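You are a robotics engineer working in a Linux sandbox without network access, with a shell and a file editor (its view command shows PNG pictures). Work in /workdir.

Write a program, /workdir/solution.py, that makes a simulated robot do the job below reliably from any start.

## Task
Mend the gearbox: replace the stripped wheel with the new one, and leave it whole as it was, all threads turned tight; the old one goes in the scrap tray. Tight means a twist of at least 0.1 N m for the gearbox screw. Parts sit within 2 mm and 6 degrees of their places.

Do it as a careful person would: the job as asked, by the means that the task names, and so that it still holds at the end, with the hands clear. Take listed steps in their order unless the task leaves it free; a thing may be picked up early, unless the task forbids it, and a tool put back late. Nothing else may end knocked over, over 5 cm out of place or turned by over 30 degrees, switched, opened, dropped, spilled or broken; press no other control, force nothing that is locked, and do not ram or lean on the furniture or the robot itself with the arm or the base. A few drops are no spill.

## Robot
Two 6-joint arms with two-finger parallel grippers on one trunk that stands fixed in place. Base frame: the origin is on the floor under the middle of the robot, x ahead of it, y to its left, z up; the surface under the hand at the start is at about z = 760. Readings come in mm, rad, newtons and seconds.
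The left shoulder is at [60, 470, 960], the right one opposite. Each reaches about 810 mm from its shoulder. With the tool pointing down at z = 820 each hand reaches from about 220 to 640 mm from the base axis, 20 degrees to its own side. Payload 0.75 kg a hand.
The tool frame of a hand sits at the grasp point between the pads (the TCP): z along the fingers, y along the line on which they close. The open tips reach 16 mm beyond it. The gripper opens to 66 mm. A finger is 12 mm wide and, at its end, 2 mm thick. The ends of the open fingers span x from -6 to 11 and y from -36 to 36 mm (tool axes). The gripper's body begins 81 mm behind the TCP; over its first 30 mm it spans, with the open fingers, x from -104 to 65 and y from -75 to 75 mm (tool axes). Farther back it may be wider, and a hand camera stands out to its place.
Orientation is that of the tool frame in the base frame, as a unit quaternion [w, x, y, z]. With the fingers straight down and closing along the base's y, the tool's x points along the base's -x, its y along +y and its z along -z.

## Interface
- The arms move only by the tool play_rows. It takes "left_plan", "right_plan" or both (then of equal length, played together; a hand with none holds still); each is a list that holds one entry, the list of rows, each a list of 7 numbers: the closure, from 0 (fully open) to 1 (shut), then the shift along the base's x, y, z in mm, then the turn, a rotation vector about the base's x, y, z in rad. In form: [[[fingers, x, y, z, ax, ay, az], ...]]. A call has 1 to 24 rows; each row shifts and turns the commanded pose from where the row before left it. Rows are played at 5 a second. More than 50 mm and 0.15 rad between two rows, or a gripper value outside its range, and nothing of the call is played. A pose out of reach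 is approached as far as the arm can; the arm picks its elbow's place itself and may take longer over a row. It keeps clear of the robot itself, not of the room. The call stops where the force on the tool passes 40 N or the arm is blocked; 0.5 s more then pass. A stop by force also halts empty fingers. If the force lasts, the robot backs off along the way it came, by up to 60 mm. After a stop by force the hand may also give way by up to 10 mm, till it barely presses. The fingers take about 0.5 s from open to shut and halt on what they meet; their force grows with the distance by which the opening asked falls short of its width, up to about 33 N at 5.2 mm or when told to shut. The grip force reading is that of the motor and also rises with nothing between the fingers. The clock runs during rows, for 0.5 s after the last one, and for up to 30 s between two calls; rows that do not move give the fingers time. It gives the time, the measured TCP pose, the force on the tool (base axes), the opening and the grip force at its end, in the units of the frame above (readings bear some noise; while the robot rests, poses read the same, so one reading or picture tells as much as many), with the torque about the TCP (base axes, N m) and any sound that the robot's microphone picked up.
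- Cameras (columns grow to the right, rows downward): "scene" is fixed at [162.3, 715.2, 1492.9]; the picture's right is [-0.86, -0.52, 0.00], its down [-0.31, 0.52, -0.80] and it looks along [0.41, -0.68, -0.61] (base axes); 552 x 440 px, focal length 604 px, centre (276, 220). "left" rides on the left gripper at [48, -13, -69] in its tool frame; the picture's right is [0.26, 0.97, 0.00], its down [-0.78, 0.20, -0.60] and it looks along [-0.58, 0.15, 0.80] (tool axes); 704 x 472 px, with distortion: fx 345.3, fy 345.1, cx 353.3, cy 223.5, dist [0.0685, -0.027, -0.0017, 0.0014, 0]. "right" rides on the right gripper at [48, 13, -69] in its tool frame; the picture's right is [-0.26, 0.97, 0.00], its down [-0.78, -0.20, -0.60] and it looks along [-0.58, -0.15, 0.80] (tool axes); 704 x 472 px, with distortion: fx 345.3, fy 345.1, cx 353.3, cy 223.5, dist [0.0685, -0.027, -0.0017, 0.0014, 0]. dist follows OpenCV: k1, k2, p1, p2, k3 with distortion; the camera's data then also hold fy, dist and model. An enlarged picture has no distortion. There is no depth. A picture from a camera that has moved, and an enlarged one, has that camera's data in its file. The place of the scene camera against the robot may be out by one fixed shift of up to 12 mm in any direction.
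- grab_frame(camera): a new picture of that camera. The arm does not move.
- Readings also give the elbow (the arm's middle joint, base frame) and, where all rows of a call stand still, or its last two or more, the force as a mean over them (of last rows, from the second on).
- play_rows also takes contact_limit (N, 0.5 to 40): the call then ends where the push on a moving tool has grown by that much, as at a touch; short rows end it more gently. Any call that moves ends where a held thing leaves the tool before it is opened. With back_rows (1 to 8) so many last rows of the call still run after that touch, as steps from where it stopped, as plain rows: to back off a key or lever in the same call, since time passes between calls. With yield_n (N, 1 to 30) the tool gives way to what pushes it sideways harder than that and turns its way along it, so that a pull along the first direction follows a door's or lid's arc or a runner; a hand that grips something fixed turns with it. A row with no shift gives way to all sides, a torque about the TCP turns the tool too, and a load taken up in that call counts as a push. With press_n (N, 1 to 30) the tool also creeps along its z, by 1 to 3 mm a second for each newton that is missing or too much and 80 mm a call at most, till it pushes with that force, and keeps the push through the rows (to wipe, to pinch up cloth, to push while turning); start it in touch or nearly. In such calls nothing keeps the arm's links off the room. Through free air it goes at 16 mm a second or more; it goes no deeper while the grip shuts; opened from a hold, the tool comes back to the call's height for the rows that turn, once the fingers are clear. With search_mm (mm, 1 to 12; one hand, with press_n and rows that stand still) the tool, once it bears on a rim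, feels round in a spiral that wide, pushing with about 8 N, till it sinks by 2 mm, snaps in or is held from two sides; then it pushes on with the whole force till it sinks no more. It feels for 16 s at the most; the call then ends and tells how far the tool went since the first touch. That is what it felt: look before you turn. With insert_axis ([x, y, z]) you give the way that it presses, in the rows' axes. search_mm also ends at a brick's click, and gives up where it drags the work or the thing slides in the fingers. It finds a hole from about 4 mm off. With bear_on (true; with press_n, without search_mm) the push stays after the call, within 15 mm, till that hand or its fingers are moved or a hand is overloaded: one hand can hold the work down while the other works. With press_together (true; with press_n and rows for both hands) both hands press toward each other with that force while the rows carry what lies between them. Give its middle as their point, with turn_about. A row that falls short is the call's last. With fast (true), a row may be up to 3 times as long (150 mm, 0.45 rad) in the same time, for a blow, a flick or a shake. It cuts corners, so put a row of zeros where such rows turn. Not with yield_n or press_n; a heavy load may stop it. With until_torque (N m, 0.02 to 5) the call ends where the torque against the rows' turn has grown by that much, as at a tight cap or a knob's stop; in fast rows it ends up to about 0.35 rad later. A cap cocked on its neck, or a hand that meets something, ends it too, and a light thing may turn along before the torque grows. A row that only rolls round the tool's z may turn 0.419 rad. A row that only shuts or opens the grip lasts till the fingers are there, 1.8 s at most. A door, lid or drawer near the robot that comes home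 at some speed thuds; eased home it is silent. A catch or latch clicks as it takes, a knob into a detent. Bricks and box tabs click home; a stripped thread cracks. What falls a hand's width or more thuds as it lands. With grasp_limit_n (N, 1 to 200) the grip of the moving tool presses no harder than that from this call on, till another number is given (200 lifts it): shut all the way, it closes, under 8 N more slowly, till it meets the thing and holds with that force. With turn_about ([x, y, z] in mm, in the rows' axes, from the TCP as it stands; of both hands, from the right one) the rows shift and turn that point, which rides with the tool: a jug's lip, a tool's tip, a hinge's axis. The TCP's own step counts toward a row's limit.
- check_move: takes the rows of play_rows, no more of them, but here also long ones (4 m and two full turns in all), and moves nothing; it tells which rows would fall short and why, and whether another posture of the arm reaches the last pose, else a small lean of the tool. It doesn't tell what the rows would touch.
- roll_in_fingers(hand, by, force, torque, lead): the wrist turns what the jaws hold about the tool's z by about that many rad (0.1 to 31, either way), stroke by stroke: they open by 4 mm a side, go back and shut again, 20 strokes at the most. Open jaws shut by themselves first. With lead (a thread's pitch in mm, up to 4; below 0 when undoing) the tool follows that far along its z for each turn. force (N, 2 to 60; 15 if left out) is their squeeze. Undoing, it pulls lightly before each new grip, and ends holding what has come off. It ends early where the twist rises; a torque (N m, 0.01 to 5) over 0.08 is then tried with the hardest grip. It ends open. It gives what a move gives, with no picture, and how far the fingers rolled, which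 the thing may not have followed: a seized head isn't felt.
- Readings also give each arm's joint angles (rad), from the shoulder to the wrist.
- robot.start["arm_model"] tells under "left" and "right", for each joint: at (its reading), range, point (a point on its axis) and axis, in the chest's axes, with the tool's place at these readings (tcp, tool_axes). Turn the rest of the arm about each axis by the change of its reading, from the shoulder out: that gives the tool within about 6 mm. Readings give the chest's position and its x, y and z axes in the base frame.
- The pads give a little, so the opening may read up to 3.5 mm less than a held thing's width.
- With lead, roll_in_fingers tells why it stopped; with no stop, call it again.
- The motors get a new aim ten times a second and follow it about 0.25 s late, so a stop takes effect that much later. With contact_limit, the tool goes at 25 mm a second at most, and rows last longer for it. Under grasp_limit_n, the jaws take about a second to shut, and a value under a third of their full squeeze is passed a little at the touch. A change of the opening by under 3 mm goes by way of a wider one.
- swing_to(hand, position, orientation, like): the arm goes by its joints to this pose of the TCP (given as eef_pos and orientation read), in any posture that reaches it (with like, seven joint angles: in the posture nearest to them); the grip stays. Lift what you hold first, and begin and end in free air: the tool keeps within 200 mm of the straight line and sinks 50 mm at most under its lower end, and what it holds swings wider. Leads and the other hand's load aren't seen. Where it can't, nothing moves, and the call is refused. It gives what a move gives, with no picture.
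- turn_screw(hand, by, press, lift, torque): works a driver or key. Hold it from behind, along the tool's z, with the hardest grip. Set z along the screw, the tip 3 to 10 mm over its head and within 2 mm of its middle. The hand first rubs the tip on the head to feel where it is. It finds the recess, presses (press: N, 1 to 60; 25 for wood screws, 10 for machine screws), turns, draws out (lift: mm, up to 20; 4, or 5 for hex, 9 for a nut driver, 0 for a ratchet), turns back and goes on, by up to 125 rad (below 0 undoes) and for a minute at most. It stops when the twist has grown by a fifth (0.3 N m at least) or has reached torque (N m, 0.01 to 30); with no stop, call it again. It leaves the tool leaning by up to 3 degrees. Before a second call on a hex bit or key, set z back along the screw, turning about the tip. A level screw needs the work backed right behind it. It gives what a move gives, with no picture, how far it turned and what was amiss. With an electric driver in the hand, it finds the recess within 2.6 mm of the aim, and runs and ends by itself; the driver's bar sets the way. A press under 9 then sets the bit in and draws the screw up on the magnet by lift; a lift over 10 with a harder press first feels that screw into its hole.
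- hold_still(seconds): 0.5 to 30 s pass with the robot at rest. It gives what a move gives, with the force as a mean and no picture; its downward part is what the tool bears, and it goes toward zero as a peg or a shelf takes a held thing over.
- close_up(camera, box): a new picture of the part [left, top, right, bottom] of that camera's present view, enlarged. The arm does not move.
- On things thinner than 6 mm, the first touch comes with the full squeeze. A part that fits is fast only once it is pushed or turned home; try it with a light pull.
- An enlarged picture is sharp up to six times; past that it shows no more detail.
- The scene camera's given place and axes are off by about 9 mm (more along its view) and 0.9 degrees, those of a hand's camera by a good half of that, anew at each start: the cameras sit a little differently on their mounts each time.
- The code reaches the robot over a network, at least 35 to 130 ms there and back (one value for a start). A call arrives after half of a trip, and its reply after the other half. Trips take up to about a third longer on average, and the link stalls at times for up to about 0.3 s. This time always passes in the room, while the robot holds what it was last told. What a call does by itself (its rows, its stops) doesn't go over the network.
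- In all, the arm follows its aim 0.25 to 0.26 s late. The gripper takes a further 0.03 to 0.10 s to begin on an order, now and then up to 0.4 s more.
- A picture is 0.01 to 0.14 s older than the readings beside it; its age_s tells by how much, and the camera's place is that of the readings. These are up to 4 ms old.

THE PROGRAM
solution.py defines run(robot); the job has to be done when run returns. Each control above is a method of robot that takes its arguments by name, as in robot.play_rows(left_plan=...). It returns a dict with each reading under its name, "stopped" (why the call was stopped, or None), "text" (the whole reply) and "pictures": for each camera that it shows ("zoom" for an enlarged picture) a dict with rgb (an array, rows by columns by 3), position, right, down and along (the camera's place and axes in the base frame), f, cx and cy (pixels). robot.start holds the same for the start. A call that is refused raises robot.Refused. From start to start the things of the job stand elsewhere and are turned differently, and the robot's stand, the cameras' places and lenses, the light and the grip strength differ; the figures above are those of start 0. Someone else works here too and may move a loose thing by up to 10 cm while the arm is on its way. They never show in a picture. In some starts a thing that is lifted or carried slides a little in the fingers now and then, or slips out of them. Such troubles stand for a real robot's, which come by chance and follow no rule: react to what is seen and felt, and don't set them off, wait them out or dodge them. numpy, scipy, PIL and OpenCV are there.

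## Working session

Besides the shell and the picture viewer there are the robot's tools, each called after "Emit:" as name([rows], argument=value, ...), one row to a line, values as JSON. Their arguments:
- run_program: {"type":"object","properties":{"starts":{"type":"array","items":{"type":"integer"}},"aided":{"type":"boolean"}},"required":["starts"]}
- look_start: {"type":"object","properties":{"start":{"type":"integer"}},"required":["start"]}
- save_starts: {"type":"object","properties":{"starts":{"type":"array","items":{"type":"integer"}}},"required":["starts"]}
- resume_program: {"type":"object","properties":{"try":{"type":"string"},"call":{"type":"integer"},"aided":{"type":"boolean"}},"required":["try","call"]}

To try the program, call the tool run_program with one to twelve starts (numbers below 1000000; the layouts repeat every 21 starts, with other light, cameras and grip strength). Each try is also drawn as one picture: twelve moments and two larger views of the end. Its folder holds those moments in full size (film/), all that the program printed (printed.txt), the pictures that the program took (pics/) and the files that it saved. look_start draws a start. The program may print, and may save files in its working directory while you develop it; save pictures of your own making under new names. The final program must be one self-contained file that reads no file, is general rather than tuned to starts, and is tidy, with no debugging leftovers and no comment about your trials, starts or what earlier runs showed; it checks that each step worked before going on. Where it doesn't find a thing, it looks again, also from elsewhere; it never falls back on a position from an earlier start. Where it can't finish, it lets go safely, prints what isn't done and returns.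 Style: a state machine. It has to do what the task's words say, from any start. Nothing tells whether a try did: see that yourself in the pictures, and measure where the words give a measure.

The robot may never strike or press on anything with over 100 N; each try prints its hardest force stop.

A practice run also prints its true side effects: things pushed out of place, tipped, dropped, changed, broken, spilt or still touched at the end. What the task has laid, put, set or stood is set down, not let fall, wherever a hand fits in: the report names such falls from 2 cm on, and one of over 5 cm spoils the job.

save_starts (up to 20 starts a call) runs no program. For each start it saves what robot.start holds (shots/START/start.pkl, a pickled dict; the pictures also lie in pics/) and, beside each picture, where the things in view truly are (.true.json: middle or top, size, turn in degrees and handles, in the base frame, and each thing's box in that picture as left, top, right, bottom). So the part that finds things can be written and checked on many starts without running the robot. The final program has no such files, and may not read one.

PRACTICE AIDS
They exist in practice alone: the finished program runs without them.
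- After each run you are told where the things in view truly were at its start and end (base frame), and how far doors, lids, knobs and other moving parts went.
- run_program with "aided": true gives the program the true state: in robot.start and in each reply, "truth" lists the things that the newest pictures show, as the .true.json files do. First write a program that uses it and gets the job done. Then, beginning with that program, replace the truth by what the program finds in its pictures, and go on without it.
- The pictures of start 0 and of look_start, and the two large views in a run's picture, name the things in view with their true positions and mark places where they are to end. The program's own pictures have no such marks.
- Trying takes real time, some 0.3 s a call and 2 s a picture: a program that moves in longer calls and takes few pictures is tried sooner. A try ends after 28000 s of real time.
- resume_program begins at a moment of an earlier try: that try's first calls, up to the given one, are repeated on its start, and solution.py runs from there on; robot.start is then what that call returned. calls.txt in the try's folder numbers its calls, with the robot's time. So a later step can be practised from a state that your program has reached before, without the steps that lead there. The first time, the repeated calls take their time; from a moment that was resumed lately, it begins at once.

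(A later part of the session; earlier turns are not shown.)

```bash
cd /workdir && cat src/a_geometry.py src/b_vision.py src/c_models.py
```

```text
"""Mend the gearbox: swap its stripped wheel for the new one, and screw the cover down again.

The hands' cameras match a model of the kit's board, which tells each arm where it truly is. The
screws are turned between the fingertips and stay hanging in the cover. Every part is looked for
before it is taken, and looked at again once it is in its place. Lengths are in mm, angles in rad.
"""
from collections import Counter
from copy import copy
from dataclasses import dataclass
from enum import Enum
from itertools import product

import cv2
import numpy as np
from scipy.ndimage import gaussian_filter1d
from scipy.spatial.transform import Rotation

inv = np.linalg.inv
norm = np.linalg.norm
UP = np.array([0.0, 0.0, 1.0])


# ---------------------------------------------------------------- rigid frames

def frame(place=(0, 0, 0), turn=(0, 0, 0)):
    """4 x 4 frame from a place and a rotation vector."""
    result = np.eye(4)
    result[:3, :3] = cv2.Rodrigues(np.array(turn, float))[0]
    result[:3, 3] = place
    return result


def slanted_frames(numbers):
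    """Many frames at once; each row holds the place, a turn about a level axis, and the yaw."""
    frames = np.tile(np.eye(4), (len(numbers), 1, 1))
    slant, yaw = (Rotation.from_rotvec(numbers[:, 3:] * axes) for axes in ((1, 1, 0), (0, 0, 1)))
    frames[:, :3, :3], frames[:, :3, 3] = (slant * yaw).as_matrix(), numbers[:, :3]
    return frames


def turn_of(matrix):
    return Rotation.from_matrix(matrix[:3, :3]).as_rotvec()


def twist(pose):
    return np.r_[pose[:3, 3], turn_of(pose)]


def step_between(start, end):
    """Shift and turn, in the parent's axes, that take one frame to the other."""
    return np.r_[end[:3, 3] - start[:3, 3], turn_of(end[:3, :3] @ start[:3, :3].T)]


def stepped(pose, step):
    result = frame(turn=step[3:]) @ pose
    result[:3, 3] = pose[:3, 3] + step[:3]
    return result


def raised(pose, height):
    return frame((0, 0, height)) @ pose


def carry(pose, points):
    return np.asarray(points, float) @ pose[:3, :3].T + pose[:3, 3]


def heading(angle):
    return np.array([np.cos(angle), np.sin(angle), 0.0])


def bearing(vector):
    return np.arctan2(vector[1], vector[0])


def yaw_of(pose):
    return bearing(pose[:3, 0])


def tilt_of(pose):
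    return np.arccos(np.clip(pose[2, 2], -1, 1))


def wrapped(angle):
    return (angle + np.pi) % (2 * np.pi) - np.pi


def slopes(function, at, step=1e-4):
    """Value and Jacobian of a function."""
    value = function(at)
    return value, np.column_stack([(function(at + step * e) - value) / step for e in np.eye(len(at))])


# ---------------------------------------------------------------- shapes and pictures

# Logarithms of red to green, of green to blue, and of the brightness against the picture's light parts.
COLOURS = {"light": (0, 0, -0.6), "dark": (0, 0, -1.6), "tan": (0.21, 0.37, -1.0), "brass": (0.22, 0.8, -0.8),
           "red": (0.85, 0, -1.2)}


class Shape:
    """Points on the edges of a thing, and the convex solids with which it hides what lies lower.

    A point's contrast is +1 where the thing is brighter than what lies outside the edge, -1 where
    it is darker, 0 where it may be either; the first holds where the edge is seen from outside.
    """

    def __init__(self):
        self.points, self.along, self.out = np.zeros((3, 0, 3))
        self.contrast = np.zeros((0, 2))
        self.solids = []

    def edge(self, points, along, out, contrast):
        points = np.asarray(points, float)
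        self.points = np.vstack([self.points, points])
        self.along = np.vstack([self.along, np.broadcast_to(along, points.shape)])
        self.out = np.vstack([self.out, np.broadcast_to(out, points.shape)])
        self.contrast = np.vstack([self.contrast, np.broadcast_to(contrast, (len(points), 2))])
        return self

    def line(self, start, end, out, contrast, count):
        start, end = np.array(start, float), np.array(end, float)
        share = (np.arange(count)[:, None] + 0.7) / (count + 0.4)
        return self.edge(start + share * (end - start), (end - start) / norm(end - start), out, contrast)

    def circle(self, centre, radius, contrast, count, arc=(0, 2 * np.pi)):
        out = np.array([heading(a) for a in arc[0] + (np.arange(count) + 0.5) / count * (arc[1] - arc[0])])
        return self.edge(centre + radius * out, np.cross(UP, out), out, contrast)

    def rectangle(self, centre, size, contrast, spacing, angle=0.0):
        for side in range(4):
            out, along = heading(angle + side * np.pi / 2), heading(angle + (side + 1) * np.pi / 2)
            middle, half = centre + out * size[side % 2] / 2, along * (size[1 - side % 2] / 2 - 0.8)
            self.line(middle - half, middle + half, out, contrast, int(2 * norm(half) / spacing) + 1)
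        return self

    def solid(self, *points):
        self.solids.append(np.vstack(points))
        return self

    def seen_from(self, eye):
        return self


class Turned(Shape):
    """A thing turned about its z axis, given by the heights and radii of its rims; its edges depend on the eye."""

    def __init__(self, rims):
        super().__init__()
        self.rims = np.array(rims)
        for z, radius in rims:
            self.circle(z * UP, radius, (0, 0), int(6 * radius))

    def seen_from(self, eye):
        whole = copy(self)
        for (low, radius), (high, next_radius) in zip(self.rims, self.rims[1:]):
            for out in (heading(bearing(eye) + side * np.pi / 2) for side in (-1, 1) if radius == next_radius):
                whole.line(low * UP + radius * out, high * UP + radius * out, out, (0, 0), int(2 * (high - low)))
        rays = whole.points[:, None] + np.arange(0.5, 16, 0.5)[:, None] * eye / norm(eye)
        radii = np.interp(rays[..., 2], *self.rims.T, left=0, right=0)
        seen = np.all(norm(rays[..., :2], axis=2) > radii - 0.2, axis=1)
        return Shape().edge(whole.points[seen], whole.along[seen], whole.out[seen], (0, 0))


def hoop(radius, z):
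    return np.array([UP * z + radius * heading(angle) for angle in np.arange(16) * np.pi / 8])


def drum(x, y, bottom, top, radius):
    return np.vstack([hoop(radius, bottom), hoop(radius, top)]) + (x, y, 0)


def box(xs, ys, zs):
    return np.array([(x, y, z) for x in xs for y in ys for z in zs], float)


def edge_directions(rgb):
    """Per pixel, the cosine and sine of twice the direction of the gradient; both fade where there is no edge."""
    image = cv2.GaussianBlur(rgb, None, 1.0)
    gx, gy = (cv2.Sobel(image, -1, k, 1 - k, scale=1 / 8) / (image + 20) for k in (1, 0))
    power = (gx * gx + gy * gy).mean(axis=2) + 0.015 ** 2
    return (gx * gx - gy * gy).mean(axis=2) / power, (2 * gx * gy).mean(axis=2) / power


class View:
    """A picture, the pose of its camera, and the parts of it that something hides."""

    def __init__(self, picture, pose):
        self.rgb = picture["rgb"].astype(np.float32)
        self.gray = self.rgb.mean(axis=2)
        self.focal = np.array([picture["f"], picture.get("fy", picture["f"])])
        self.centre = np.array([picture["cx"], picture["cy"]]) - 0.5
        self.distortion = picture.get("dist", np.zeros(5))
        self.size = np.array(self.gray.shape[::-1])
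        self.pose = pose
        self.hidden = np.zeros(self.gray.shape, np.uint8)

    def pixels(self, local):
        x, y = (local[:, :2] / np.maximum(local[:, 2:], 1)).T
        k1, k2, p1, p2 = self.distortion[:4]
        r2 = np.minimum(x * x + y * y, 2.2)
        gain = 1 + k1 * r2 + k2 * r2 * r2
        bent = np.c_[x * gain + 2 * p1 * x * y + p2 * (r2 + 2 * x * x),
                     y * gain + 2 * p2 * x * y + p1 * (r2 + 2 * y * y)]
        return bent * self.focal + self.centre

    def project(self, points):
        return self.pixels(carry(inv(self.pose), np.reshape(points, (-1, 3))))

    def outline(self, points):
        local = carry(inv(self.pose), points)
        pixels = np.clip(self.pixels(local[local[:, 2] > 3]), -1e4, 1e4)
        return cv2.convexHull(pixels.astype(np.int32)) if len(pixels) > 2 else None

    def hide(self, solids, pose, margin=4):
        for solid in solids:
            hull = self.outline(carry(pose, solid))
            if hull is not None:
                cv2.fillConvexPoly(self.hidden, hull, 1)
                cv2.polylines(self.hidden, [hull], True, 1, 2 * margin)

    def in_red(self):
        """This view with edges only where red meets another colour."""
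        view, (red, green, _) = copy(self), self.rgb.transpose(2, 0, 1)
        view.gray = 255 * np.clip(3 * (red - green) / (red + green + 10), 0, 1)
        return view

    def shows(self, points):
        local = carry(inv(self.pose), points)
        pixels = self.pixels(local)
        inside = (local[:, 2] > 10) & np.all((pixels > 4) & (pixels < self.size - 5), axis=1)
        column, row = np.clip(pixels, 0, self.size - 1).astype(int).T
        return inside & (self.hidden[row, column] == 0)

    def in_sight(self, shape, pose):
        """Which edge points of the shape neither it nor the fingers hide."""
        points = carry(pose, shape.points)
        seen, pixels = self.shows(points), self.project(points)
        for solid in shape.solids:
            hull = self.outline(carry(pose, solid))
            if hull is not None and len(hull) > 2:
                corners = hull[:, 0].astype(float)
                sides = np.roll(corners, -1, axis=0) - corners
                normals = np.c_[sides[:, 1], -sides[:, 0]] / norm(sides, axis=1)[:, None]
                outside = (pixels @ normals.T - (corners * normals).sum(axis=1)).max(axis=1) > 2
                seen &= outside | (shape.points[:, 2] > solid[:, 2].max() - 0.5)
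        return seen

    def from_above(self, centre, half, grid):
        """The picture laid on a level plane (rows along y, columns along x), and where it holds."""
        steps = np.arange(-half, half + grid / 2, grid)
        x, y = np.meshgrid(steps, steps)
        points = np.c_[x.ravel(), y.ravel(), np.zeros(x.size)] + centre
        pixels = self.project(points).astype(np.float32).reshape(*x.shape, 2)
        return cv2.remap(self.rgb, pixels, None, cv2.INTER_LINEAR), self.shows(points).reshape(x.shape)

    def colour_misses(self, rgb, name):
        """How far these values lie from a named colour; most of the picture is grey and serves as the standard."""
        hue, usual = (-np.diff(np.log(values + 5)) for values in (rgb, self.rgb[::4, ::4].reshape(-1, 3)))
        brightness = np.log((rgb.mean(axis=-1, keepdims=True) + 5) / (np.percentile(self.rgb.mean(axis=2), 90) + 5))
        features = np.concatenate([hue - np.median(usual, axis=0), brightness], axis=-1)
        return norm((features - COLOURS[name]) * (1, 1, 0.2), axis=-1)

    def colour(self, points):
        """The name of the colour at these points."""
        column, row = self.project(points[self.shows(points)]).round().astype(int).T
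        if not len(row):
            return None
        return min(COLOURS, key=lambda name: self.colour_misses(np.median(self.rgb[row, column], axis=0), name))

    def votes(self, shape, pose, half, grid):
        """How well the edges agree with the shape at each level shift of its pose (rows along y)."""
        shape, ray = shape.seen_from(carry(inv(pose), self.pose[:3, 3])), pose[:3, 3] - self.pose[:3, 3]
        points, along = carry(pose, shape.points) - pose[:3, 3], shape.along @ pose[:3, :3].T
        out = np.cross(along - along[:, 2:] * ray / ray[2], UP)
        out /= norm(out, axis=1)[:, None] + 1e-9
        steps, rim = int(half / grid), int(np.abs(points[:, :2]).max() / grid) + 2
        levels = np.round(points[:, 2] / grid)
        total = np.zeros((2 * steps + 1,) * 2, np.float32)
        for level in np.unique(levels):
            image, valid = self.from_above(pose[:3, 3] + UP * level * grid, (steps + rim) * grid, grid)
            cosine, sine = (valid * layer for layer in edge_directions(image))
            for point, (x, y, _) in zip(points[levels == level], out[levels == level]):
                column, row = np.round(point[:2] / grid).astype(int) + rim
                window = np.s_[row:row + len(total), column:column + len(total)]
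                total += (x * x - y * y) * cosine[window] + 2 * x * y * sine[window]
        return total / len(points)

    def likeness(self, part, poses, layers):
        """For many poses at once: how well edge directions and colour (the three layers) agree with the part."""
        local = inv(self.pose) @ poses

        def pixels(points):
            return self.pixels((points @ local[:, :3, :3].transpose(0, 2, 1) + local[:, None, :3, 3]).reshape(-1, 3))

        def sampled(spots):
            column, row = np.clip(spots + 0.5, 0, self.size - 1).astype(int).T
            return layers[row, column].T

        few = slice(None, None, len(part.shape.points) // 40)
        spots = pixels(part.shape.points[few])
        dx, dy = (pixels((part.shape.points + 0.1 * part.shape.along)[few]) - spots).T
        cosine, sine, _ = sampled(spots)
        edges = ((dy * dy - dx * dx) * cosine - 2 * dx * dy * sine) / (dx * dx + dy * dy + 1e-12)
        colour = sampled(pixels(part.face[::2]))[2]
        facing = -(local[:, :3, 2] * local[:, :3, 3]).sum(axis=1) / norm(local[:, :3, 3], axis=1)
        edges, colour = (values.reshape(len(poses), -1).mean(axis=1) for values in (edges, colour))
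        return edges * colour * np.clip(3 * facing - 1, 0, 1)

    def likely_slants(self, part, point, half):
        """The best few poses, at any slant and height, for a part within a square: drawn by lot, then bred."""
        colour = np.exp(-(self.colour_misses(cv2.GaussianBlur(self.rgb, None, 1.0), part.colour) / 0.2) ** 2)
        layers = (np.dstack([*edge_directions(self.rgb), colour]) * (self.hidden == 0)[..., None]).astype(np.float32)
        layers[[0, -1]] = layers[:, [0, -1]] = 0
        random = np.random.default_rng(0)
        lots = random.uniform(-1, 1, (60000, 6)) * [half, half, 30, 0.9, 0.9, np.pi] + [*point[:2], 15, 0, 0, 0]
        lots[:, 2] += part.radius * np.sin(norm(lots[:, 3:5], axis=1))
        for blur, count in ((6, 600), (4, 300), (3, 150), (2, 60)):
            likeness = self.likeness(part, slanted_frames(lots), cv2.GaussianBlur(layers, None, blur))
            best = lots[np.argsort(-likeness)[:count]]
            lots = np.tile(best, (12000 // count, 1))
            lots += random.normal(size=lots.shape) * [0.5, 0.5, 0.8, 0.02, 0.02, 0.05] * blur
        distinct = []
        for lot in best:
            if all(norm((lot - other) * [1, 1, 0.5, 40, 40, 0]) > 8 for other in distinct):
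                distinct.append(lot)
        return slanted_frames(np.array(distinct[:8]))

    def edge_offsets(self, shape, pose, chosen, reach):
        """For each chosen edge point: how far off the picture's edge lies, and along which normal."""
        points = carry(pose, shape.points[chosen])
        along, out = shape.along[chosen] @ pose[:3, :3].T, shape.out[chosen] @ pose[:3, :3].T
        pixels = self.project(points)
        tangent = self.project(points + 0.05 * along) - pixels
        tangent /= norm(tangent, axis=1)[:, None] + 1e-12
        normal = np.c_[tangent[:, 1], -tangent[:, 0]]
        normal *= np.sign(((self.project(points + 0.05 * out) - pixels) * normal).sum(axis=1))[:, None]
        facing = ((self.pose[:3, 3] - points) * out).sum(axis=1) > 0
        contrast = np.where(facing, *shape.contrast[chosen].T)[:, None]
        pitch = max(0.5, reach / 20)
        steps = np.arange(-np.ceil(reach / pitch) - 4, np.ceil(reach / pitch) + 5) * pitch
        across = pixels[:, None] + steps[None, :, None] * normal[:, None]
        profile = sum(cv2.remap(self.gray, (across + side * tangent[:, None]).astype(np.float32), None,
                                cv2.INTER_LINEAR, borderMode=cv2.BORDER_REPLICATE) for side in (-1.2, 0, 1.2))
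        fall = -gaussian_filter1d(profile, max(0.8 / pitch, 1), axis=1, order=1) / pitch
        fall = np.where(contrast == 0, np.abs(fall), fall * contrast) / (profile.mean(axis=1)[:, None] + 60)
        before, here, after = fall[:, 2:-4], fall[:, 3:-3], fall[:, 4:-2]
        peaks = np.where((here >= before) & (here > after) & (here > 0.012), np.minimum(here, 0.1), 0)
        best = (peaks * np.exp(-(steps[3:-3] / reach) ** 2)).argmax(axis=1)
        a, b, c, strength = (v[np.arange(len(best)), best] for v in (before, here, after, peaks))
        offset = steps[3:-3][best] + 0.5 * pitch * (a - c) / np.minimum(a - 2 * b + c, -1e-9)
        return points, normal, np.where(strength > 0, offset, 1e3), np.minimum(strength / 0.04, 1)


def likely_places(views, shape, pose, half, grid, count=1):
    """The best few poses for a shape within a level square, each with its share of the votes."""
    votes, places = np.mean([view.votes(shape, pose, half, grid) for view in views], axis=0), []
    for _ in range(count):
        _, peak, _, spot = cv2.minMaxLoc(votes)
        places.append((peak, frame(np.r_[(np.array(spot) - len(votes) // 2) * grid, 0]) @ pose))
        cv2.circle(votes, spot, 12, -1, -1)
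    return places


WIDE_SEARCH = (24, 16, 10, 6)


class Fit:
    """Lays a shape on the edges in some views.

    The shape is sought about a pose; it may move by spread @ (six unit normal numbers), a shift
    and a turn in the frame of the pivot.
    """

    def __init__(self, views, shape, pose, spread, pivot=None, starts=1, reaches=(8, 5)):
        self.views, self.shape = views, shape
        self.guess, self.spread = pose, np.diag(spread) if np.ndim(spread) == 1 else spread
        self.pivot = pose if pivot is None else pivot
        random = np.random.default_rng(0)
        seeds = [np.zeros(6)] + [random.normal(0, 0.9, 6) for _ in range(starts - 1)]
        tries = [self.descend(seed, reaches) for seed in seeds]
        tries.sort(key=lambda t: -t[0])
        tries = [self.descend(t[1], (min(reaches[-1], 5), 3, 2, 2)) for t in tries[:4]]
        self.score, self.deviation, self.information, self.count, self.share = max(tries, key=lambda t: t[0])
        self.step = self.spread @ self.deviation
        self.pose = self.moved(self.deviation)

    def moved(self, deviation):
        step = self.spread @ deviation
        return self.pivot @ frame(step[:3], step[3:]) @ inv(self.pivot) @ self.guess

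    def misses(self, pose, reach):
        """Distances to the pictures' edges, their weights, and their slopes against a step."""
        rows = [np.zeros((0, 8))]
        for view in self.views:
            shape = self.shape.seen_from(carry(inv(pose), view.pose[:3, 3]))
            chosen = view.in_sight(shape, pose)
            if not chosen.any():
                continue
            zoom = np.sqrt(view.focal[0] / 345)
            points, normal, offset, weight = view.edge_offsets(shape, pose, chosen, reach * zoom)
            local = carry(inv(view.pose), points)
            pull = np.c_[normal, -(normal * local[:, :2]).sum(axis=1) / local[:, 2]] * view.focal[0] / local[:, 2:]
            pull = pull @ view.pose[:3, :3].T @ self.pivot[:3, :3] / zoom
            rows.append(np.c_[offset / zoom, weight, pull, np.cross(carry(inv(self.pivot), points), pull)])
        rows = np.vstack(rows)
        return rows[:, 0], rows[:, 1], rows[:, 2:]

    def descend(self, deviation, reaches):
        for reach in reaches:
            offset, weight, slope = self.misses(self.moved(deviation), reach)
            change, scaled, left = np.zeros(6), slope @ self.spread, offset
            for width in (reach / 2, reach / 3, reach / 4, reach / 4):
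                near = weight / (1 + (left / width) ** 2) ** 2
                gain = near / (1.5 * width) ** 2
                change = np.linalg.solve(scaled.T * gain @ scaled + np.eye(6), scaled.T * gain @ offset - deviation)
                left = offset - scaled @ change
            deviation = deviation + change
        count = int((np.abs(left) < 1).sum())
        score = near.sum() - 0.25 * len(near) - deviation @ deviation
        return score, deviation, slope.T * gain @ slope, count, count / max(len(left), 1)


# ---------------------------------------------------------------- the kit and the fingers
# Kit frame: origin on the board's face under the gearbox shaft, x across the board, z up.

BOARD_MIDDLE, BOARD_SIZE = np.array([39.8, -19.9, 0.0]), (259.2, 638.6)
BOARD_THICKNESS = 12.0
TRAY_PLACE = np.array([95.0, -270.0, 4.0])
SCREWDRIVER = (-30.0, -252.0)
EAR_BEARING, EAR_RADIUS, EAR_TOP = np.radians(55), 55.0, 42.5
FIXTURES = [(0, 0, 66), (105, 120, 10), (70, 228, 5)]  # x, y and radius of what stands on the free half of the board
TIP_Z = 16.0
# What rises from the board and behind it, as upright tubes: x, y, inner radius, outer radius, height.
SKYLINE = np.array([(0, 0, 41.8, 46, 40), (0, 0, 0, 12, 42), (0, 0, 0, 5, 52), (*SCREWDRIVER, 0, 24, 98),
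                    *[(side * 31.5, side * 45, 0, 9, 40) for side in (-1, 1)],
                    *[(52, y, 0, 26, 58) for y in (-70, -105, -140)], (2195, 0, 0, 2000, 120)])
# Points on the gripper's body and on its camera, in the tool frame.
PALM = np.vstack([box(np.linspace(-104, 65, 9), np.linspace(-75, 75, 9), (-81,)), box((35, 65), (-30, 30), (-55,))])


def board_shape():
    shape = Shape().rectangle(BOARD_MIDDLE, BOARD_SIZE, (1, -1), 7)
    for y in (-175, -130):
        shape.circle((-45, y, 14.7), 8, (0, 1), 20).circle((-45, y, 14.7), 2.8, (-1, -1), 8)
    shape.circle((105, 120, 11.8), 9, (0, 1), 20)
    for angle in np.radians([185, 100.1]):
        shape.rectangle(54.25 * heading(angle) + 8.6 * UP, (11.5, 15.8), (0, 1), 2.5, angle)
    for x in (15.8, 87.9):
        shape.rectangle((x, -125, 31.8), (10, 29.9), (0, 1), 3)
    shape.rectangle((52.8, -180.2, 31.8), (20.2, 10.2), (0, 1), 3)
    shape.solid([(52 + 30 * np.cos(a), y, 31 + 30 * np.sin(a)) for a in np.arange(16) * np.pi / 8 for y in (-165, -40)])
    shape.solid(drum(0, 0, 0, 42, 46), drum(0, 0, 42, 53, 40)).solid(drum(0, 0, 53, 70, 13))
    for side in (-1, 1):
        shape.solid(drum(*(side * EAR_RADIUS * heading(EAR_BEARING))[:2], 0, 47, 11))
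    shape.solid(drum(*SCREWDRIVER, 0, 30, 13), drum(*SCREWDRIVER, 50, 98, 24))
    return shape.solid(box(TRAY_PLACE[0] + np.array([-53, 53]), TRAY_PLACE[1] + np.array([-55, 55]), (0, 26)))


def finger_shape(gap):
    """The outlines of both fingers as the hand's camera sees them, in the tool frame."""
    shape = Shape()
    for side in (-1, 1):
        mirror, tip = np.array([1, side, 1]), np.array([0, gap / 2, TIP_Z])
        for start, end, out, count in (((9.01, 1.59, 0), (13.04, 11.93, -22), (0, 1, 1), 24),
                                       ((-0.97, 0, 0), (9.01, 0, 0), (0, -1, 0), 16),
                                       ((-0.97, 0, 0), (-15.41, 4, -40), (0, -1, 0), 24)):
            shape.line(mirror * (tip + start), mirror * (tip + end), mirror * out, (-1, -1), count)
    return shape


def finger_solids(gap):
    solids = []
    for side in (-1, 1):
        ys = side * (gap / 2 + np.array([0, 1.6, 3, 24, 52]))
        solids.append(np.vstack([box((-1, 9), ys[:2], (TIP_Z,)), box((-18, 17.5), ys[2:4], (-30,))]))
        solids.append(np.vstack([box((-18, 17.5), ys[2::2], (-25,)), box((-28, 22), ys[2::2], (-50,))]))
    return solids


def finger_points(gap):
    return np.vstack([box((-1 - 0.36 * back, 9 + 0.19 * back), np.array([-1, 1]) * y, (TIP_Z - back,))
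                      for back in range(0, 66, 5) for y in (gap / 2, gap / 2 + 1.6 + 0.47 * back)])


def clearance(points, tubes=SKYLINE):
    """How far these points stay off the tubes."""
    distance = norm(points[:, None, :2] - tubes[:, :2], axis=2)
    aside = np.maximum(np.where(tubes[:, 2] > 0, tubes[:, 2] - distance, -np.inf), distance - tubes[:, 3])
    return np.maximum(aside, points[:, 2:] - tubes[:, 4]).min()


def housing_shape():
    """The open gearbox, in a frame under its shaft whose x axis points at a screw."""
    shape = Shape().circle(40 * UP, 45.75, (0, 0), 64).circle(40 * UP, 41.8, (0, 0), 48)
    shape.circle(52.2 * UP, 3.4, (0, 0), 12).circle(50 * UP, 5.05, (0, 0), 16)
    for side in (-1, 1):
        boss = (side * EAR_RADIUS, 0, 39.6)
        shape.circle(boss, 8.8, (0, 0), 12, arc=np.array([-1.2, 1.2]) + (side < 0) * np.pi)
        shape.circle(boss, 2.95, (-1, -1), 12)
    return shape


def cover_shape():
    shape = Shape().circle(18.2 * UP, 39.8, (0, 0), 64).circle(35.3 * UP, 12.3, (0, 0), 24)
    for side in (-1, 1):
        shape.circle(9 * UP, 45.7, (0, 0), 32, arc=np.array([0.2, np.pi - 0.2]) + (side < 0) * np.pi)
        shape.circle((side * EAR_RADIUS, 0, 8.8), 8.8, (0, 0), 20, arc=np.array([-1.9, 1.9]) + (side < 0) * np.pi)
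    return shape.solid(drum(0, 0, 9, 18.2, 39.8)).solid(drum(0, 0, 18, 35.3, 14))


def wheel_shape():
    shape = Shape().circle(13.9 * UP, 30.25, (-1, -1), 72).circle(27.5 * UP, 5.3, (-1, -1), 20)
    return shape.circle(27.5 * UP, 11.95, (0, 0), 28).solid(drum(0, 0, 14, 27.5, 12))


def ring_shape():
    shape = Shape().circle(4.5 * UP, 15, (0, 0), 48).circle(4.7 * UP, 5.7, (0, 0), 20)
    return shape.circle(0.4 * UP, 15, (0, 0), 32).solid(drum(0, 0, 0, 4.5, 13.6))


def head_shape():
    """A screw's head, in a frame on its top."""
    return Shape().circle(0 * UP, 4.5, (0, 0), 40).circle(-UP, 5.5, (0, 0), 32).circle(0 * UP, 3.25, (0, 0), 20)


@dataclass(frozen=True, eq=False)
class Part:
    """A loose thing, in a frame under its middle."""
    name: str
    shape: Shape
    face: np.ndarray = None  # points at which its colour shows
    colour: str = ""
    radius: float = 0.0
    footprint: tuple = ()  # x and radius of discs that cover it
    height: float = 0.0
    tips: float = 0.0  # how high the fingertips stand when they hold it
    width: float = 0.0  # between the fingers
    seat: float = 0.0  # height of its bottom in the gearbox
    entry: float = 0.0  # how far above the seat it first meets the gearbox
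    round: bool = True  # whether its yaw is of no account

    def fills(self, gap):
        return abs(gap - self.width) < (6 if self is SCREW else 2.8)


BOARD, HOUSING, HEAD = board_shape(), housing_shape(), head_shape()
EAR = Shape().circle(EAR_TOP * UP, 8.8, (0, 0), 40).circle(EAR_TOP * UP, 4.1, (0, 0), 24)
COVER = Part("cover", cover_shape(), hoop(27, 18), "dark", 46, ((0, 46), (-EAR_RADIUS, 10), (EAR_RADIUS, 10)),
             height=35, tips=21, width=27, seat=34, entry=12, round=False)
RING = Part("thrust ring", ring_shape(), hoop(10.5, 5), "brass", 15, ((0, 22),),
            height=5, tips=-0.5, width=28.5, seat=42, entry=10)
WHEEL = dict(radius=31, footprint=((0, 37),), height=28, tips=15.5, width=22.8, seat=14, entry=38)
OLD_WHEEL = Part("stripped wheel", wheel_shape(), hoop(21, 14), "tan", **WHEEL)
NEW_WHEEL = Part("new wheel", wheel_shape(), hoop(21, 14), "light", **WHEEL)
SCREW = Part("screw", Turned([(0, 1.9), (1, 2.9), (10.49, 2.9), (10.5, 5.5), (13.4, 5.5), (14.79, 4.5), (14.8, 3.25)]),
             height=15, tips=9.5, width=9.7, seat=38, entry=4.5)
TRAY = Part("scrap tray", Shape().rectangle(22 * UP, (104, 109.5), (1, 1), 3), hoop(47, 12), "red", height=22)
```

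```bash
cd /workdir && cat src/d_arm.py src/e_screws.py
```

```text
# ---------------------------------------------------------------- one arm with its camera

class Trouble(Exception):
    """A step did not work out."""


JOINTS = [0, 1, 3, 4, 5, 6]
TOOL_DOWN = np.diag([-1.0, 1.0, -1.0, 1.0])
FULL_GAP = 66.0
TIP = np.array([4.0, 0.0, TIP_Z])
TRAVEL_HEIGHT = 135.0
DEAD_BAND = np.array([4.5, 13, 10, 4, 3, 5]) * 1e-3
SAG = np.array([1, 19, 9, 0, 1, 1]) * 1e-3
USUAL_LEAD = np.outer([-1, 1], DEAD_BAND) - SAG
SHOULDER, ELBOW, ROLL = 1, 2, 5
FINE = [SHOULDER, 3, 4]  # the joints that make small moves well
EARLY = [0, ELBOW, 3, ROLL]  # the joints that come home before the hand goes down
READING_WEIGHT = (0.0005 / np.array([.15, .15, .15, .001, .001, .001])) ** 2
# What is unknown about an arm: joint offsets, the camera's seat on the hand, the kit's pose.
OFFSETS, MOUNT, KIT = slice(0, 6), slice(6, 12), slice(12, 18)
DOUBT = np.array([.015, .015, .02, .04, .035, .05, 5, 5, 8, .008, .008, .008, 25, 25, 5, .005, .005, .05])
SCATTER = np.array([.3, .3, .3, .002, .002, .002])


def camera_pose(picture):
    axes = np.column_stack([picture["right"], picture["down"], picture["along"]])
    return frame(picture["position"], turn_of(axes))


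class Arm:
    """Moves one hand to poses in the kit frame; pictures of the board teach it where it truly is."""

    def __init__(self, robot, name):
        self.robot, self.name, self.side = robot, name, 1 if name == "left" else -1
        start, model = robot.start, robot.start["arm_model"][name]
        chest = np.array(start["chest position"], float)
        self.zero = np.array(model["at"])[JOINTS]
        self.limits = np.array(model["range"])[JOINTS]
        self.pivots = np.array(model["point"])[JOINTS] + chest
        self.axes = np.array([axis / norm(axis) for axis in np.array(model["axis"])[JOINTS]])
        self.home = frame(np.array(model["tcp"]) + chest, turn_of(np.array(model["tool_axes"]).T))
        self.take(start)
        self.aim, self.opening = self.read, FULL_GAP
        self.first_picture = start["pictures"][name]
        self.given_mount = inv(self.read) @ camera_pose(self.first_picture)
        self.lead = USUAL_LEAD.copy()
        self.forget()

    def forget(self):
        """Drop all that pictures have taught; till the kit is found, its frame is that of the base."""
        self.rough_kit = np.eye(4)
        self.errors, self.covariance = np.zeros(18), np.diag(DOUBT ** 2)
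        self.sightings = []

    # -- kinematics

    def take(self, reply):
        w, x, y, z = reply[self.name + "_orientation"]
        self.reply = reply
        self.read = frame(reply[self.name + "_eef_pos"], Rotation.from_quat([x, y, z, w]).as_rotvec())
        self.gap = reply[self.name + "_finger_gap"]
        coarse = np.array(reply[self.name + "_joint angles"])[JOINTS]
        tool, jacobian = self.forward(coarse)
        weighted = jacobian.T * READING_WEIGHT
        miss = step_between(tool, self.read)
        self.joints = coarse + np.linalg.solve(weighted @ jacobian + np.eye(6), weighted @ miss)

    def forward(self, joints):
        """The tool's pose as it would be read, and its Jacobian."""
        link, pivots, axes = np.eye(4), [], []
        for pivot, axis, angle in zip(self.pivots, self.axes, joints - self.zero):
            pivots.append(carry(link, pivot))
            axes.append(link[:3, :3] @ axis)
            joint = frame(turn=axis * angle)
            joint[:3, 3] = pivot - joint[:3, :3] @ pivot
            link = link @ joint
        tool = link @ self.home
        return tool, np.c_[np.cross(axes, tool[:3, 3] - np.array(pivots)), axes].T

    def solve(self, read, joints):
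        scale = np.array([1, 1, 1, 200, 200, 200])
        for _ in range(40):
            tool, jacobian = self.forward(joints)
            miss, jacobian = step_between(tool, read) * scale, jacobian * scale[:, None]
            if np.abs(miss).max() < 0.002:
                break
            change = np.linalg.solve(jacobian.T @ jacobian + 4 * np.eye(6), jacobian.T @ miss)
            joints = joints + change * min(1, 0.3 / np.abs(change).max())
            joints[ELBOW] = max(joints[ELBOW], 0.1)
        return joints

    def base(self, errors):
        """The base frame as seen from the kit."""
        return inv(self.rough_kit @ frame(errors[KIT][:3], errors[KIT][3:]))

    def mount(self, errors):
        return self.given_mount @ frame(errors[MOUNT][:3], errors[MOUNT][3:])

    def true_tool(self, joints, errors):
        return self.base(errors) @ self.forward(joints + errors[OFFSETS])[0]

    def true_camera(self, joints, errors):
        return self.true_tool(joints, errors) @ self.mount(errors)

    @property
    def tool(self):
        return self.true_tool(self.joints, self.errors)

    @property
    def shoulder(self):
        return carry(self.base(self.errors), self.pivots[1])

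    def joints_for(self, tool):
        """Joint readings that put the tool at a pose in the kit frame."""
        goal = inv(self.base(self.errors)) @ tool
        outward = bearing(goal[:3, 3] - self.pivots[1])
        swing = wrapped(outward - bearing(self.home[:3, 3] - self.pivots[1])) * self.axes[0, 2]
        roll = wrapped(outward - bearing(goal[:3, 1]) + np.pi / 2) * (self.axes[5] @ self.home[:3, 2])
        guess = np.array([self.zero[0] + swing, 0.7, 1.1, 0.0, 1.3, roll])
        return self.solve(goal, guess) - self.errors[OFFSETS]

    def nudged(self, joints, shift):
        """These joints with the fingertips shifted a little by shoulder and wrist; a stretched elbow sticks."""
        slope = slopes(lambda at: carry(self.true_tool(at, self.errors), TIP), joints)[1]
        return joints + np.linalg.solve(slope[:, FINE], shift) @ np.eye(6)[FINE]

    def rolled(self, angle, pivot):
        """Joints that turn the tool about a point in its frame, counter-clockwise from above, and bear down lightly."""
        joints = self.joints.copy()
        joints[ROLL] -= angle * (self.axes[ROLL] @ self.home[:3, 2])
        joints = self.nudged(joints, carry(self.tool - self.true_tool(joints, self.errors), pivot))
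        joints[SHOULDER] = self.joints[SHOULDER] + 0.006
        return joints

    def reaches(self, tool, bend):
        joints = self.joints_for(tool)
        within = np.all((joints > self.limits[:, 0] + 0.11) & (joints < self.limits[:, 1] - 0.11))
        return within and joints[ELBOW] > bend

    def azimuth(self, point):
        return bearing(np.asarray(point) - self.shoulder)

    def distance(self, point):
        return norm((np.asarray(point) - self.shoulder)[:2])

    def least_lean(self, poses_at):
        """The least outward lean of the fingers with which the arm comfortably reaches the poses for that lean."""
        for lean in np.radians(np.arange(10, 46, 2.5)):
            if all(self.reaches(pose, bend=0.8 - 0.5 * lean) for pose in poses_at(lean)):
                return lean
        raise Trouble(f"the {self.name} arm does not reach there")

    # -- motion

    def play(self, steps, gap=None):
        """Command read poses, and finger gaps (plain numbers), one after the other. Tells why it stopped, if so."""
        rows, last = [], self.aim
        self.opening = self.opening if gap is None else gap
        for step in steps:
            self.opening, pose = (step, last) if np.isscalar(step) else (self.opening, step)
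            way = step_between(last, pose)
            count = int(max(norm(way[:3]) / 45, norm(way[3:]) / 0.42, norm(np.cross(way[3:], pose[:3, 2])) / 0.14)) + 1
            rows += [[float(np.clip(1 - self.opening / FULL_GAP, 0, 1)), *(way / count).tolist()]] * count
            last = pose
        for first in range(0, len(rows), 24):
            batch = rows[first:first + 24]
            fast = any(norm(row[4:]) > 0.148 for row in batch)
            self.take(self.robot.play_rows(**{self.name + "_plan": [batch]}, fast=fast))
            if self.reply["stopped"]:
                self.aim = self.forward(self.joints + self.lead.mean(axis=0))[0]
                return self.reply["stopped"]
        self.aim = last
        return None

    def trace(self, path, gap=None, learn=0.0):
        """Move along a path of joints; each joint's command leads it by what its friction takes."""
        commands, here, last_way = [], self.joints, np.zeros(6)
        middle, half = self.lead.mean(axis=0), (self.lead[1] - self.lead[0]) / 2
        for joints in path:
            if np.isscalar(joints):
                commands.append(joints)
                continue
            way = np.clip((joints - here) / 0.005, -1, 1)
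            way = np.where((np.abs(way) < 1) & (way * last_way >= 0) & last_way.any(), last_way, way)
            if np.abs(way - last_way).max() > 0.9:
                commands.append(self.forward(here + middle + 0.8 * half * way)[0])
            commands.append(self.forward(joints + middle + half * way)[0])
            here, last_way = joints, way
        stopped = self.play(commands, gap)
        if learn and not stopped and here[ELBOW] > 0.3:
            miss = np.clip(here - self.joints, -0.01, 0.01) * (np.abs(last_way) == 1)
            self.lead += learn * miss * (0.8 + 0.2 * np.outer([-1, 1], last_way))
            self.lead = np.clip(self.lead, USUAL_LEAD - 0.02, USUAL_LEAD + 0.02)
        return stopped

    def swing_to(self, joints):
        """Go to these joints by an absolute order, after which the commanded pose is known exactly."""
        joints = joints + self.lead.mean(axis=0)
        aim = self.forward(joints)[0]
        x, y, z, w = Rotation.from_matrix(aim[:3, :3]).as_quat().tolist()
        try:
            self.take(self.robot.swing_to(hand=self.name, position=aim[:3, 3].tolist(), orientation=[w, x, y, z],
                                          like=np.insert(joints, 2, 0).tolist()))
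        except self.robot.Refused:
            return
        self.aim = aim
        if self.reply["stopped"]:
            self.aim = self.forward(self.joints + self.lead.mean(axis=0))[0]
            raise Trouble(f"the {self.name} arm was stopped: {self.reply['stopped']}")

    def set_gap(self, gap):
        self.play([gap])

    def lifted(self, joints, height):
        """These joints with the shoulder raised till the tool is at least that high."""
        joints = joints.copy()
        for _ in range(4):
            tool = self.true_tool(joints, self.errors)
            joints[SHOULDER] -= max(height - tool[2, 3], 0) / norm((tool[:3, 3] - self.shoulder)[:2])
        return joints

    def travel(self, tool, gap=None, above=0.0):
        """Go to a pose, or a little above it, by way of the free air over the kit."""
        begin, goal, here = self.joints, self.nudged(self.joints_for(tool), UP * above), self.tool
        height = min(TRAVEL_HEIGHT, max(here[2, 3], tool[2, 3] + above) + norm((tool - here)[:2, 3]) / 2)
        count = int(np.abs((goal - begin) * [14, 14, 10, 9, 9, 3]).max()) + 1
        over = [self.lifted(begin + (goal - begin) * k / count, height) for k in range(count + 1)]
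        if here[2, 3] < height - 15:
            self.go(over[:1])
        self.swing_to(self.joints)
        self.go(over[1:] + [goal], gap=gap, learn=0.6)

    def go(self, path, **options):
        stopped = self.trace(path, **options)
        if stopped:
            raise Trouble(f"the {self.name} arm was stopped: {stopped}")

    def glide(self, *tools, **options):
        """Go through these poses in straight lines."""
        self.go([self.joints_for(tool) for tool in tools], **options)

    def miss(self, tool):
        """The way from the fingertips to where they are in that pose."""
        return carry(tool, TIP) - carry(self.tool, TIP)

    def run_up(self, tool, rise):
        """A path that comes straight down on a pose, each joint always from the same side."""
        goal = self.joints_for(tool)
        above = self.nudged(goal, UP * rise)
        aside = above.copy()
        aside[EARLY] -= 0.012
        return [aside, above, goal]

    def is_at(self, tool, within):
        """Whether the fingertips are within so many mm of that pose, along each of the tool's axes."""
        return np.all(np.abs(self.miss(tool) @ tool[:3, :3]) < within)

    def come_down(self, tool, rise, within):
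        """Come down, if need be again and again, till the tool is at a pose; each time the joints' leads improve."""
        back_up, lead = [], self.lead.copy()
        for _ in range(12):
            self.go(back_up + self.run_up(tool, rise), learn=0.4)
            if self.is_at(tool, within):
                return
            if self.miss(tool)[2] < -9:
                break
            back_up = [self.nudged(self.joints, UP * rise)]
        self.lead = lead
        raise Trouble(f"the {self.name} hand does not get down to its place")

    def edge_to(self, tool, press=0.0):
        """The joints for a short last way to a pose; the shoulder goes on by so many mm, to bear on what is there."""
        joints = self.nudged(self.joints, self.miss(tool))
        joints[SHOULDER] += press / self.distance(tool[:3, 3])
        return joints

    def rest_pose(self):
        point = carry(self.base(self.errors), (310, self.side * 340, 1040))
        return hand_pose(point, self.azimuth(point))

    # -- looking

    def picture(self, box_=None):
        if box_ is None:
            return self.robot.grab_frame(camera=self.name)["pictures"][self.name]
        return self.robot.close_up(camera=self.name, box=box_)["pictures"]["zoom"]

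    def view_of(self, picture):
        view = View(picture, self.true_camera(self.joints, self.errors))
        view.hide(finger_solids(self.gap), self.tool)
        return view

    def look(self):
        """A new view, after the board in it has corrected the arm's idea of where it is."""
        view = self.view_of(self.picture())
        self.sight_board(view)
        return view

    def look_closely(self, point, width):
        """An enlarged view of so many pixels' width round a point."""
        whole = View(self.first_picture, self.true_camera(self.joints, self.errors))
        half = whole.size * width / whole.size[0] / 2
        middle = np.clip(whole.project(point)[0], half, whole.size - half)
        return self.view_of(self.picture(np.r_[middle - half, middle + half].astype(int).tolist()))

    def sight_fingers(self, pictures):
        """Find the camera's seat from the open fingers, which stay dark while all else passes by."""
        brightest = dict(pictures[0], rgb=np.max([picture["rgb"] for picture in pictures], axis=0))
        view = View(brightest, self.given_mount)
        fit = Fit([view], finger_shape(FULL_GAP), np.eye(4), DOUBT[MOUNT], pivot=view.pose, starts=200,
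                  reaches=(60, 40, *WIDE_SEARCH))
        if fit.share < 0.85:
            return False
        self.learn(None, inv(fit.pose) @ view.pose, fit.information, SCATTER / 3)
        return True

    def sight_board(self, view):
        """Match the board in the present view, and learn from that where the arm is."""
        view.pose = self.true_camera(self.joints, self.errors)
        slope = slopes(lambda errors: twist(inv(view.pose) @ self.true_camera(self.joints, errors)), self.errors)[1]
        spread = np.linalg.cholesky(slope @ self.covariance @ slope.T + np.diag((2 * SCATTER) ** 2))
        doubt = norm(spread[:3]) + 300 * norm(spread[3:])
        starts = int(np.clip(5 * doubt - 20, 1, 200))
        fit = Fit([view], BOARD, np.eye(4), spread, pivot=view.pose, starts=starts,
                  reaches=WIDE_SEARCH if starts > 1 else (8, 5))
        if fit.count < 30 or fit.share < 0.5 or norm(fit.deviation) > 5.5:
            return False
        self.learn(self.joints, inv(fit.pose) @ view.pose, fit.information, SCATTER)
        view.pose = self.true_camera(self.joints, self.errors)
        return True

    def learn(self, joints, camera, information, scatter):
        """Add a measured camera pose (on the hand, if there are no joints) and refit the arm's errors."""
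        root = inv(np.linalg.cholesky(inv(information + 1e-6 * np.eye(6)) + np.diag(scatter ** 2)))
        self.sightings.append((joints, inv(camera), root))

        def misses(errors):
            return np.concatenate([errors / DOUBT] + [
                root @ twist(back @ (self.mount(errors) if at is None else self.true_camera(at, errors)))
                for at, back, root in self.sightings])

        for _ in range(2):
            miss, slope = slopes(misses, self.errors)
            self.covariance = inv(slope.T @ slope)
            self.errors = self.errors - self.covariance @ slope.T @ miss


def hand_pose(point, azimuth, lean=0.0, roll=0.0, grip=(0, 0, 0)):
    """The tool pose with its point `grip` at `point`, the fingers leaning out along the azimuth."""
    leaning = frame(point, UP * azimuth) @ frame(turn=(0, -lean, 0))
    return leaning @ frame(turn=UP * roll) @ TOOL_DOWN @ frame(-np.array(grip, float))


def grasp_pose(point, azimuth, lean):
    """The tool pose that holds a thing upright over a point, the fingertips' lower corner level with it."""
    x = np.interp(lean, (-1.05, -0.5, 0, 0.6, 1.05), (-8, 1.5, 2.5, 7.3, 15))
    lowest = max((corner - x) * np.sin(lean) for corner in (-1, 9))
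    return hand_pose(point + UP * lowest, azimuth, lean, grip=(x, 0, TIP_Z))


def find_board(views, height):
    """The kit's rough pose in the base frame: a grey plate on the light table, a red tray in its corner."""
    grid, middle, reach = 6.0, np.array([430.0, 0.0, height]), 64
    plate, red = 0, 0
    for view in views:
        image, valid = view.from_above(middle, 720, grid)
        gray = image.mean(axis=2) / np.percentile(view.gray, 90)
        is_red = image[..., 0] > 1.8 * image[..., 1] + 10
        plate = plate + valid * np.where(gray < 0.6, 1.0, -1.0) * (gray > 0.1)
        red = red + valid * is_red * 1.0
    y, x = np.mgrid[-reach:reach + 1, -reach:reach + 1] * grid
    best = (-np.inf, None)
    for yaw in np.arange(90) * np.pi / 45:
        local = np.stack([x, y, 0 * x], axis=2) @ frame(turn=UP * yaw)[:3, :3]
        beyond = (np.abs(local[..., :2]) - np.array(BOARD_SIZE) / 2).max(axis=2)
        tray = np.abs(local + BOARD_MIDDLE - TRAY_PLACE)[..., :2].max(axis=2) < 60
        layers = ((plate, np.where(beyond < 0, 1.0, -1.0 * (beyond < 40))), (red, 4.0 * tray))
        score = sum(cv2.matchTemplate(a.astype(np.float32), b.astype(np.float32), cv2.TM_CCORR) for a, b in layers)
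        _, peak, _, (column, row) = cv2.minMaxLoc(score)
        if peak > best[0]:
            centre = middle + [(column + reach) * grid - 720, (row + reach) * grid - 720, 0]
            best = (peak, frame(centre, UP * yaw) @ frame(-BOARD_MIDDLE))
    return best[1]



# ---------------------------------------------------------------- a screw, turned between the fingertips

TURN = 2 * np.pi
THREAD = 6.0  # mm that a screw travels from tight to free, one a turn
HEAD_TOP, HEAD_WIDTH = 46.8, SCREW.width
PAUSE, HOVER = 4.0, 15.0  # the fingertips pause so far above the ear, and hover so far above that
WIDE, NARROW = 22.0, 14.5
SHORT_STROKE = 0.95
BRISK, SLOW = 0.4, 0.05  # rad a row


def arc(first, last, pace=BRISK):
    return np.linspace(first, last, int(abs(last - first) / pace) + 2)[1:]


class Screw:
    """One of the cover's screws. Once undone, it stays hanging in the cover's ear."""

    def __init__(self, arm, place):
        self.arm, self.place, self.azimuth = arm, place * [1, 1, 0], arm.azimuth(place)
        self.top, self.angle = HEAD_TOP, None
        self.choose_stance()

    def choose_stance(self):
        """The least lean that reaches the screw, and the roll angles at which the fingers have room to open."""
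        for self.lean in np.radians(np.arange(0, 14, 0.5)):
            if self.arm.reaches(self.pose(0), bend=0.58):
                break
        else:
            raise Trouble("a screw is out of reach")
        self.angles = [angle for angle in np.linspace(-2.9, 2.9, 117)
                       if abs(np.sin(self.azimuth + angle - bearing(self.place))) < 0.48]

    def pose(self, angle, height=PAUSE):
        """The tool round the head at a roll angle, with its fingertips that high over the cover's ear."""
        point = self.place + UP * (EAR_TOP + height + 5)
        return hand_pose(point, self.azimuth, self.lean, angle, grip=(2.5, 0, TIP_Z - 5))

    def span(self, angle):
        """The angles at which to grip and to let go, for a stroke of that angle or as near it as can be."""
        return min(((first, last) for first in self.angles for last in self.angles),
                   key=lambda pair: abs(pair[1] - pair[0] - angle) + 0.01 * abs(sum(pair)))

    def sight_head(self):
        """A close view, and the middle of the head's top if it is as high as reckoned."""
        guess = frame(self.place + UP * self.top)
        view = self.arm.look_closely(guess[:3, 3], 150)
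        votes, head = likely_places([view], HEAD, guess, 8, 0.15)[0]
        if votes < 0.25:
            raise Trouble("a screw's head is not to be seen")
        return view, head[:3, 3]

    def rise(self):
        """Find the head from two sides; tells how far it stands above its seat."""
        arm, across, total = self.arm, [], 0
        for roll in (-1.45, 1.45)[::1 if arm.joints[ROLL] < 0 else -1]:
            arm.travel(self.pose(roll), gap=30, above=HOVER + 3)
            view, point = self.sight_head()
            ray = point - view.pose[:3, 3]
            across.append(np.eye(3) - np.outer(ray, ray) / (ray @ ray))
            total = total + across[-1] @ point
        top = np.linalg.solve(sum(across), total)
        if norm(across[-1] @ (top - point)) > 1.5 or not -2 < top[2] - HEAD_TOP < THREAD + 4:
            raise Trouble("two views of a screw disagree")
        self.place, self.top, self.angle = top * [1, 1, 0], top[2], None
        self.choose_stance()
        return self.top - HEAD_TOP

    def lift_off(self):
        """The path on which the fingers open wide and leave the head."""
        return [WIDE, WIDE] + [self.arm.nudged(self.arm.joints, UP * height) for height in (8, 18)]

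    def hover(self, angle):
        """Bring the open fingers over the head at that angle and see where it is. Gives the look of its recess."""
        arm = self.arm
        if self.angle is None:
            arm.travel(self.pose(angle), gap=WIDE, above=HOVER)
        else:
            goal = arm.nudged(arm.joints_for(self.pose(angle)), UP * HOVER)
            arm.go(self.lift_off() + [goal + np.eye(6)[ROLL] * (roll - goal[ROLL])
                                      for roll in arc(arm.joints[ROLL], goal[ROLL])])
        arm.swing_to(arm.joints)
        view, top = self.sight_head()
        if norm(top[:2] - self.place[:2]) > 4:
            raise Trouble("a screw is not where it was")
        self.place, self.angle = self.place + 0.7 * (top * [1, 1, 0] - self.place), angle
        gray = view.from_above(top, 2.9, 0.1)[0].mean(axis=2)
        return cv2.GaussianBlur(gray, None, 1) - cv2.GaussianBlur(gray, None, 6)

    def grip(self):
        """Come down wide round the head, narrow the fingers, stand them on the cover's ear and shut them."""
        arm, target = self.arm, self.pose(self.angle, 0)
        for depth in (2.5, 4, 4, 4, 4):
            arm.come_down(self.pose(self.angle), HOVER, within=(2.2, 1.8, 3.2))
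            arm.go([NARROW, arm.edge_to(target, press=depth)])
            if arm.is_at(target, within=(3, 2.5, 2.2 + 4 * self.lean)):
                arm.set_gap(0)
                if abs(arm.gap - HEAD_WIDTH) < 1.8:
                    return
            arm.go(self.lift_off())
        raise Trouble("the fingers get no hold of a screw's head")

    def stroke(self, last, pace=BRISK):
        """From the hover: grip the head and turn it to that angle. Tells whether the fingers stayed on it."""
        arm, first = self.arm, self.angle
        self.grip()
        head = carry(inv(arm.tool), self.place + UP * self.top) * [1, 0, 1]
        arm.trace([arm.rolled(angle, head) for angle in arc(0, last - first, pace)])
        self.top = np.clip(self.top + (last - first) / TURN, HEAD_TOP, HEAD_TOP + THREAD)
        self.angle = last
        return arm.gap > HEAD_WIDTH - 1.8

    def turn(self, turns):
        """Turn by about so many turns, outward if above 0."""
        left = turns * TURN
        while left * np.sign(turns) > 1.2:
            first, last = self.span(left)
            self.hover(first)
            self.stroke(last)
            left -= last - first
        if self.angle is not None:
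            self.arm.go(self.lift_off())

    def undo(self):
        for _ in range(4):
            left = THREAD - self.rise()
            if left < 1.8:
                return self.turn(max(left, 0) + 0.8)
            self.turn(left + 0.2)
        raise Trouble("a screw does not come out")

    def run_in(self):
        """Turn the screw in till about a turn or less is left."""
        for _ in range(4):
            turns = min(self.rise() - 0.7, THREAD - 0.5)
            if turns < 0.9:
                return
            self.turn(-turns)
        raise Trouble("a screw does not go in")

    def tighten(self):
        """Short strokes, till the fingers at full squeeze slip round the standing head; then slow ones."""
        first, last = self.span(-SHORT_STROKE)
        before, slips = self.hover(first), 0
        for _ in range(24):
            kept = self.stroke(last)
            after = self.hover(first)
            still = cv2.matchTemplate(before, after[4:-4, 4:-4], cv2.TM_CCOEFF_NORMED).max() > 0.85
            before, slips = after, slips + kept if still else 0
            if slips == 2:
                break
        else:
            raise Trouble("a screw keeps turning")
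        for _ in range(3):
            self.stroke(last, SLOW)
            self.hover(first)
        if self.rise() > 1.8:
            raise Trouble("a screw is stuck above its seat")
```

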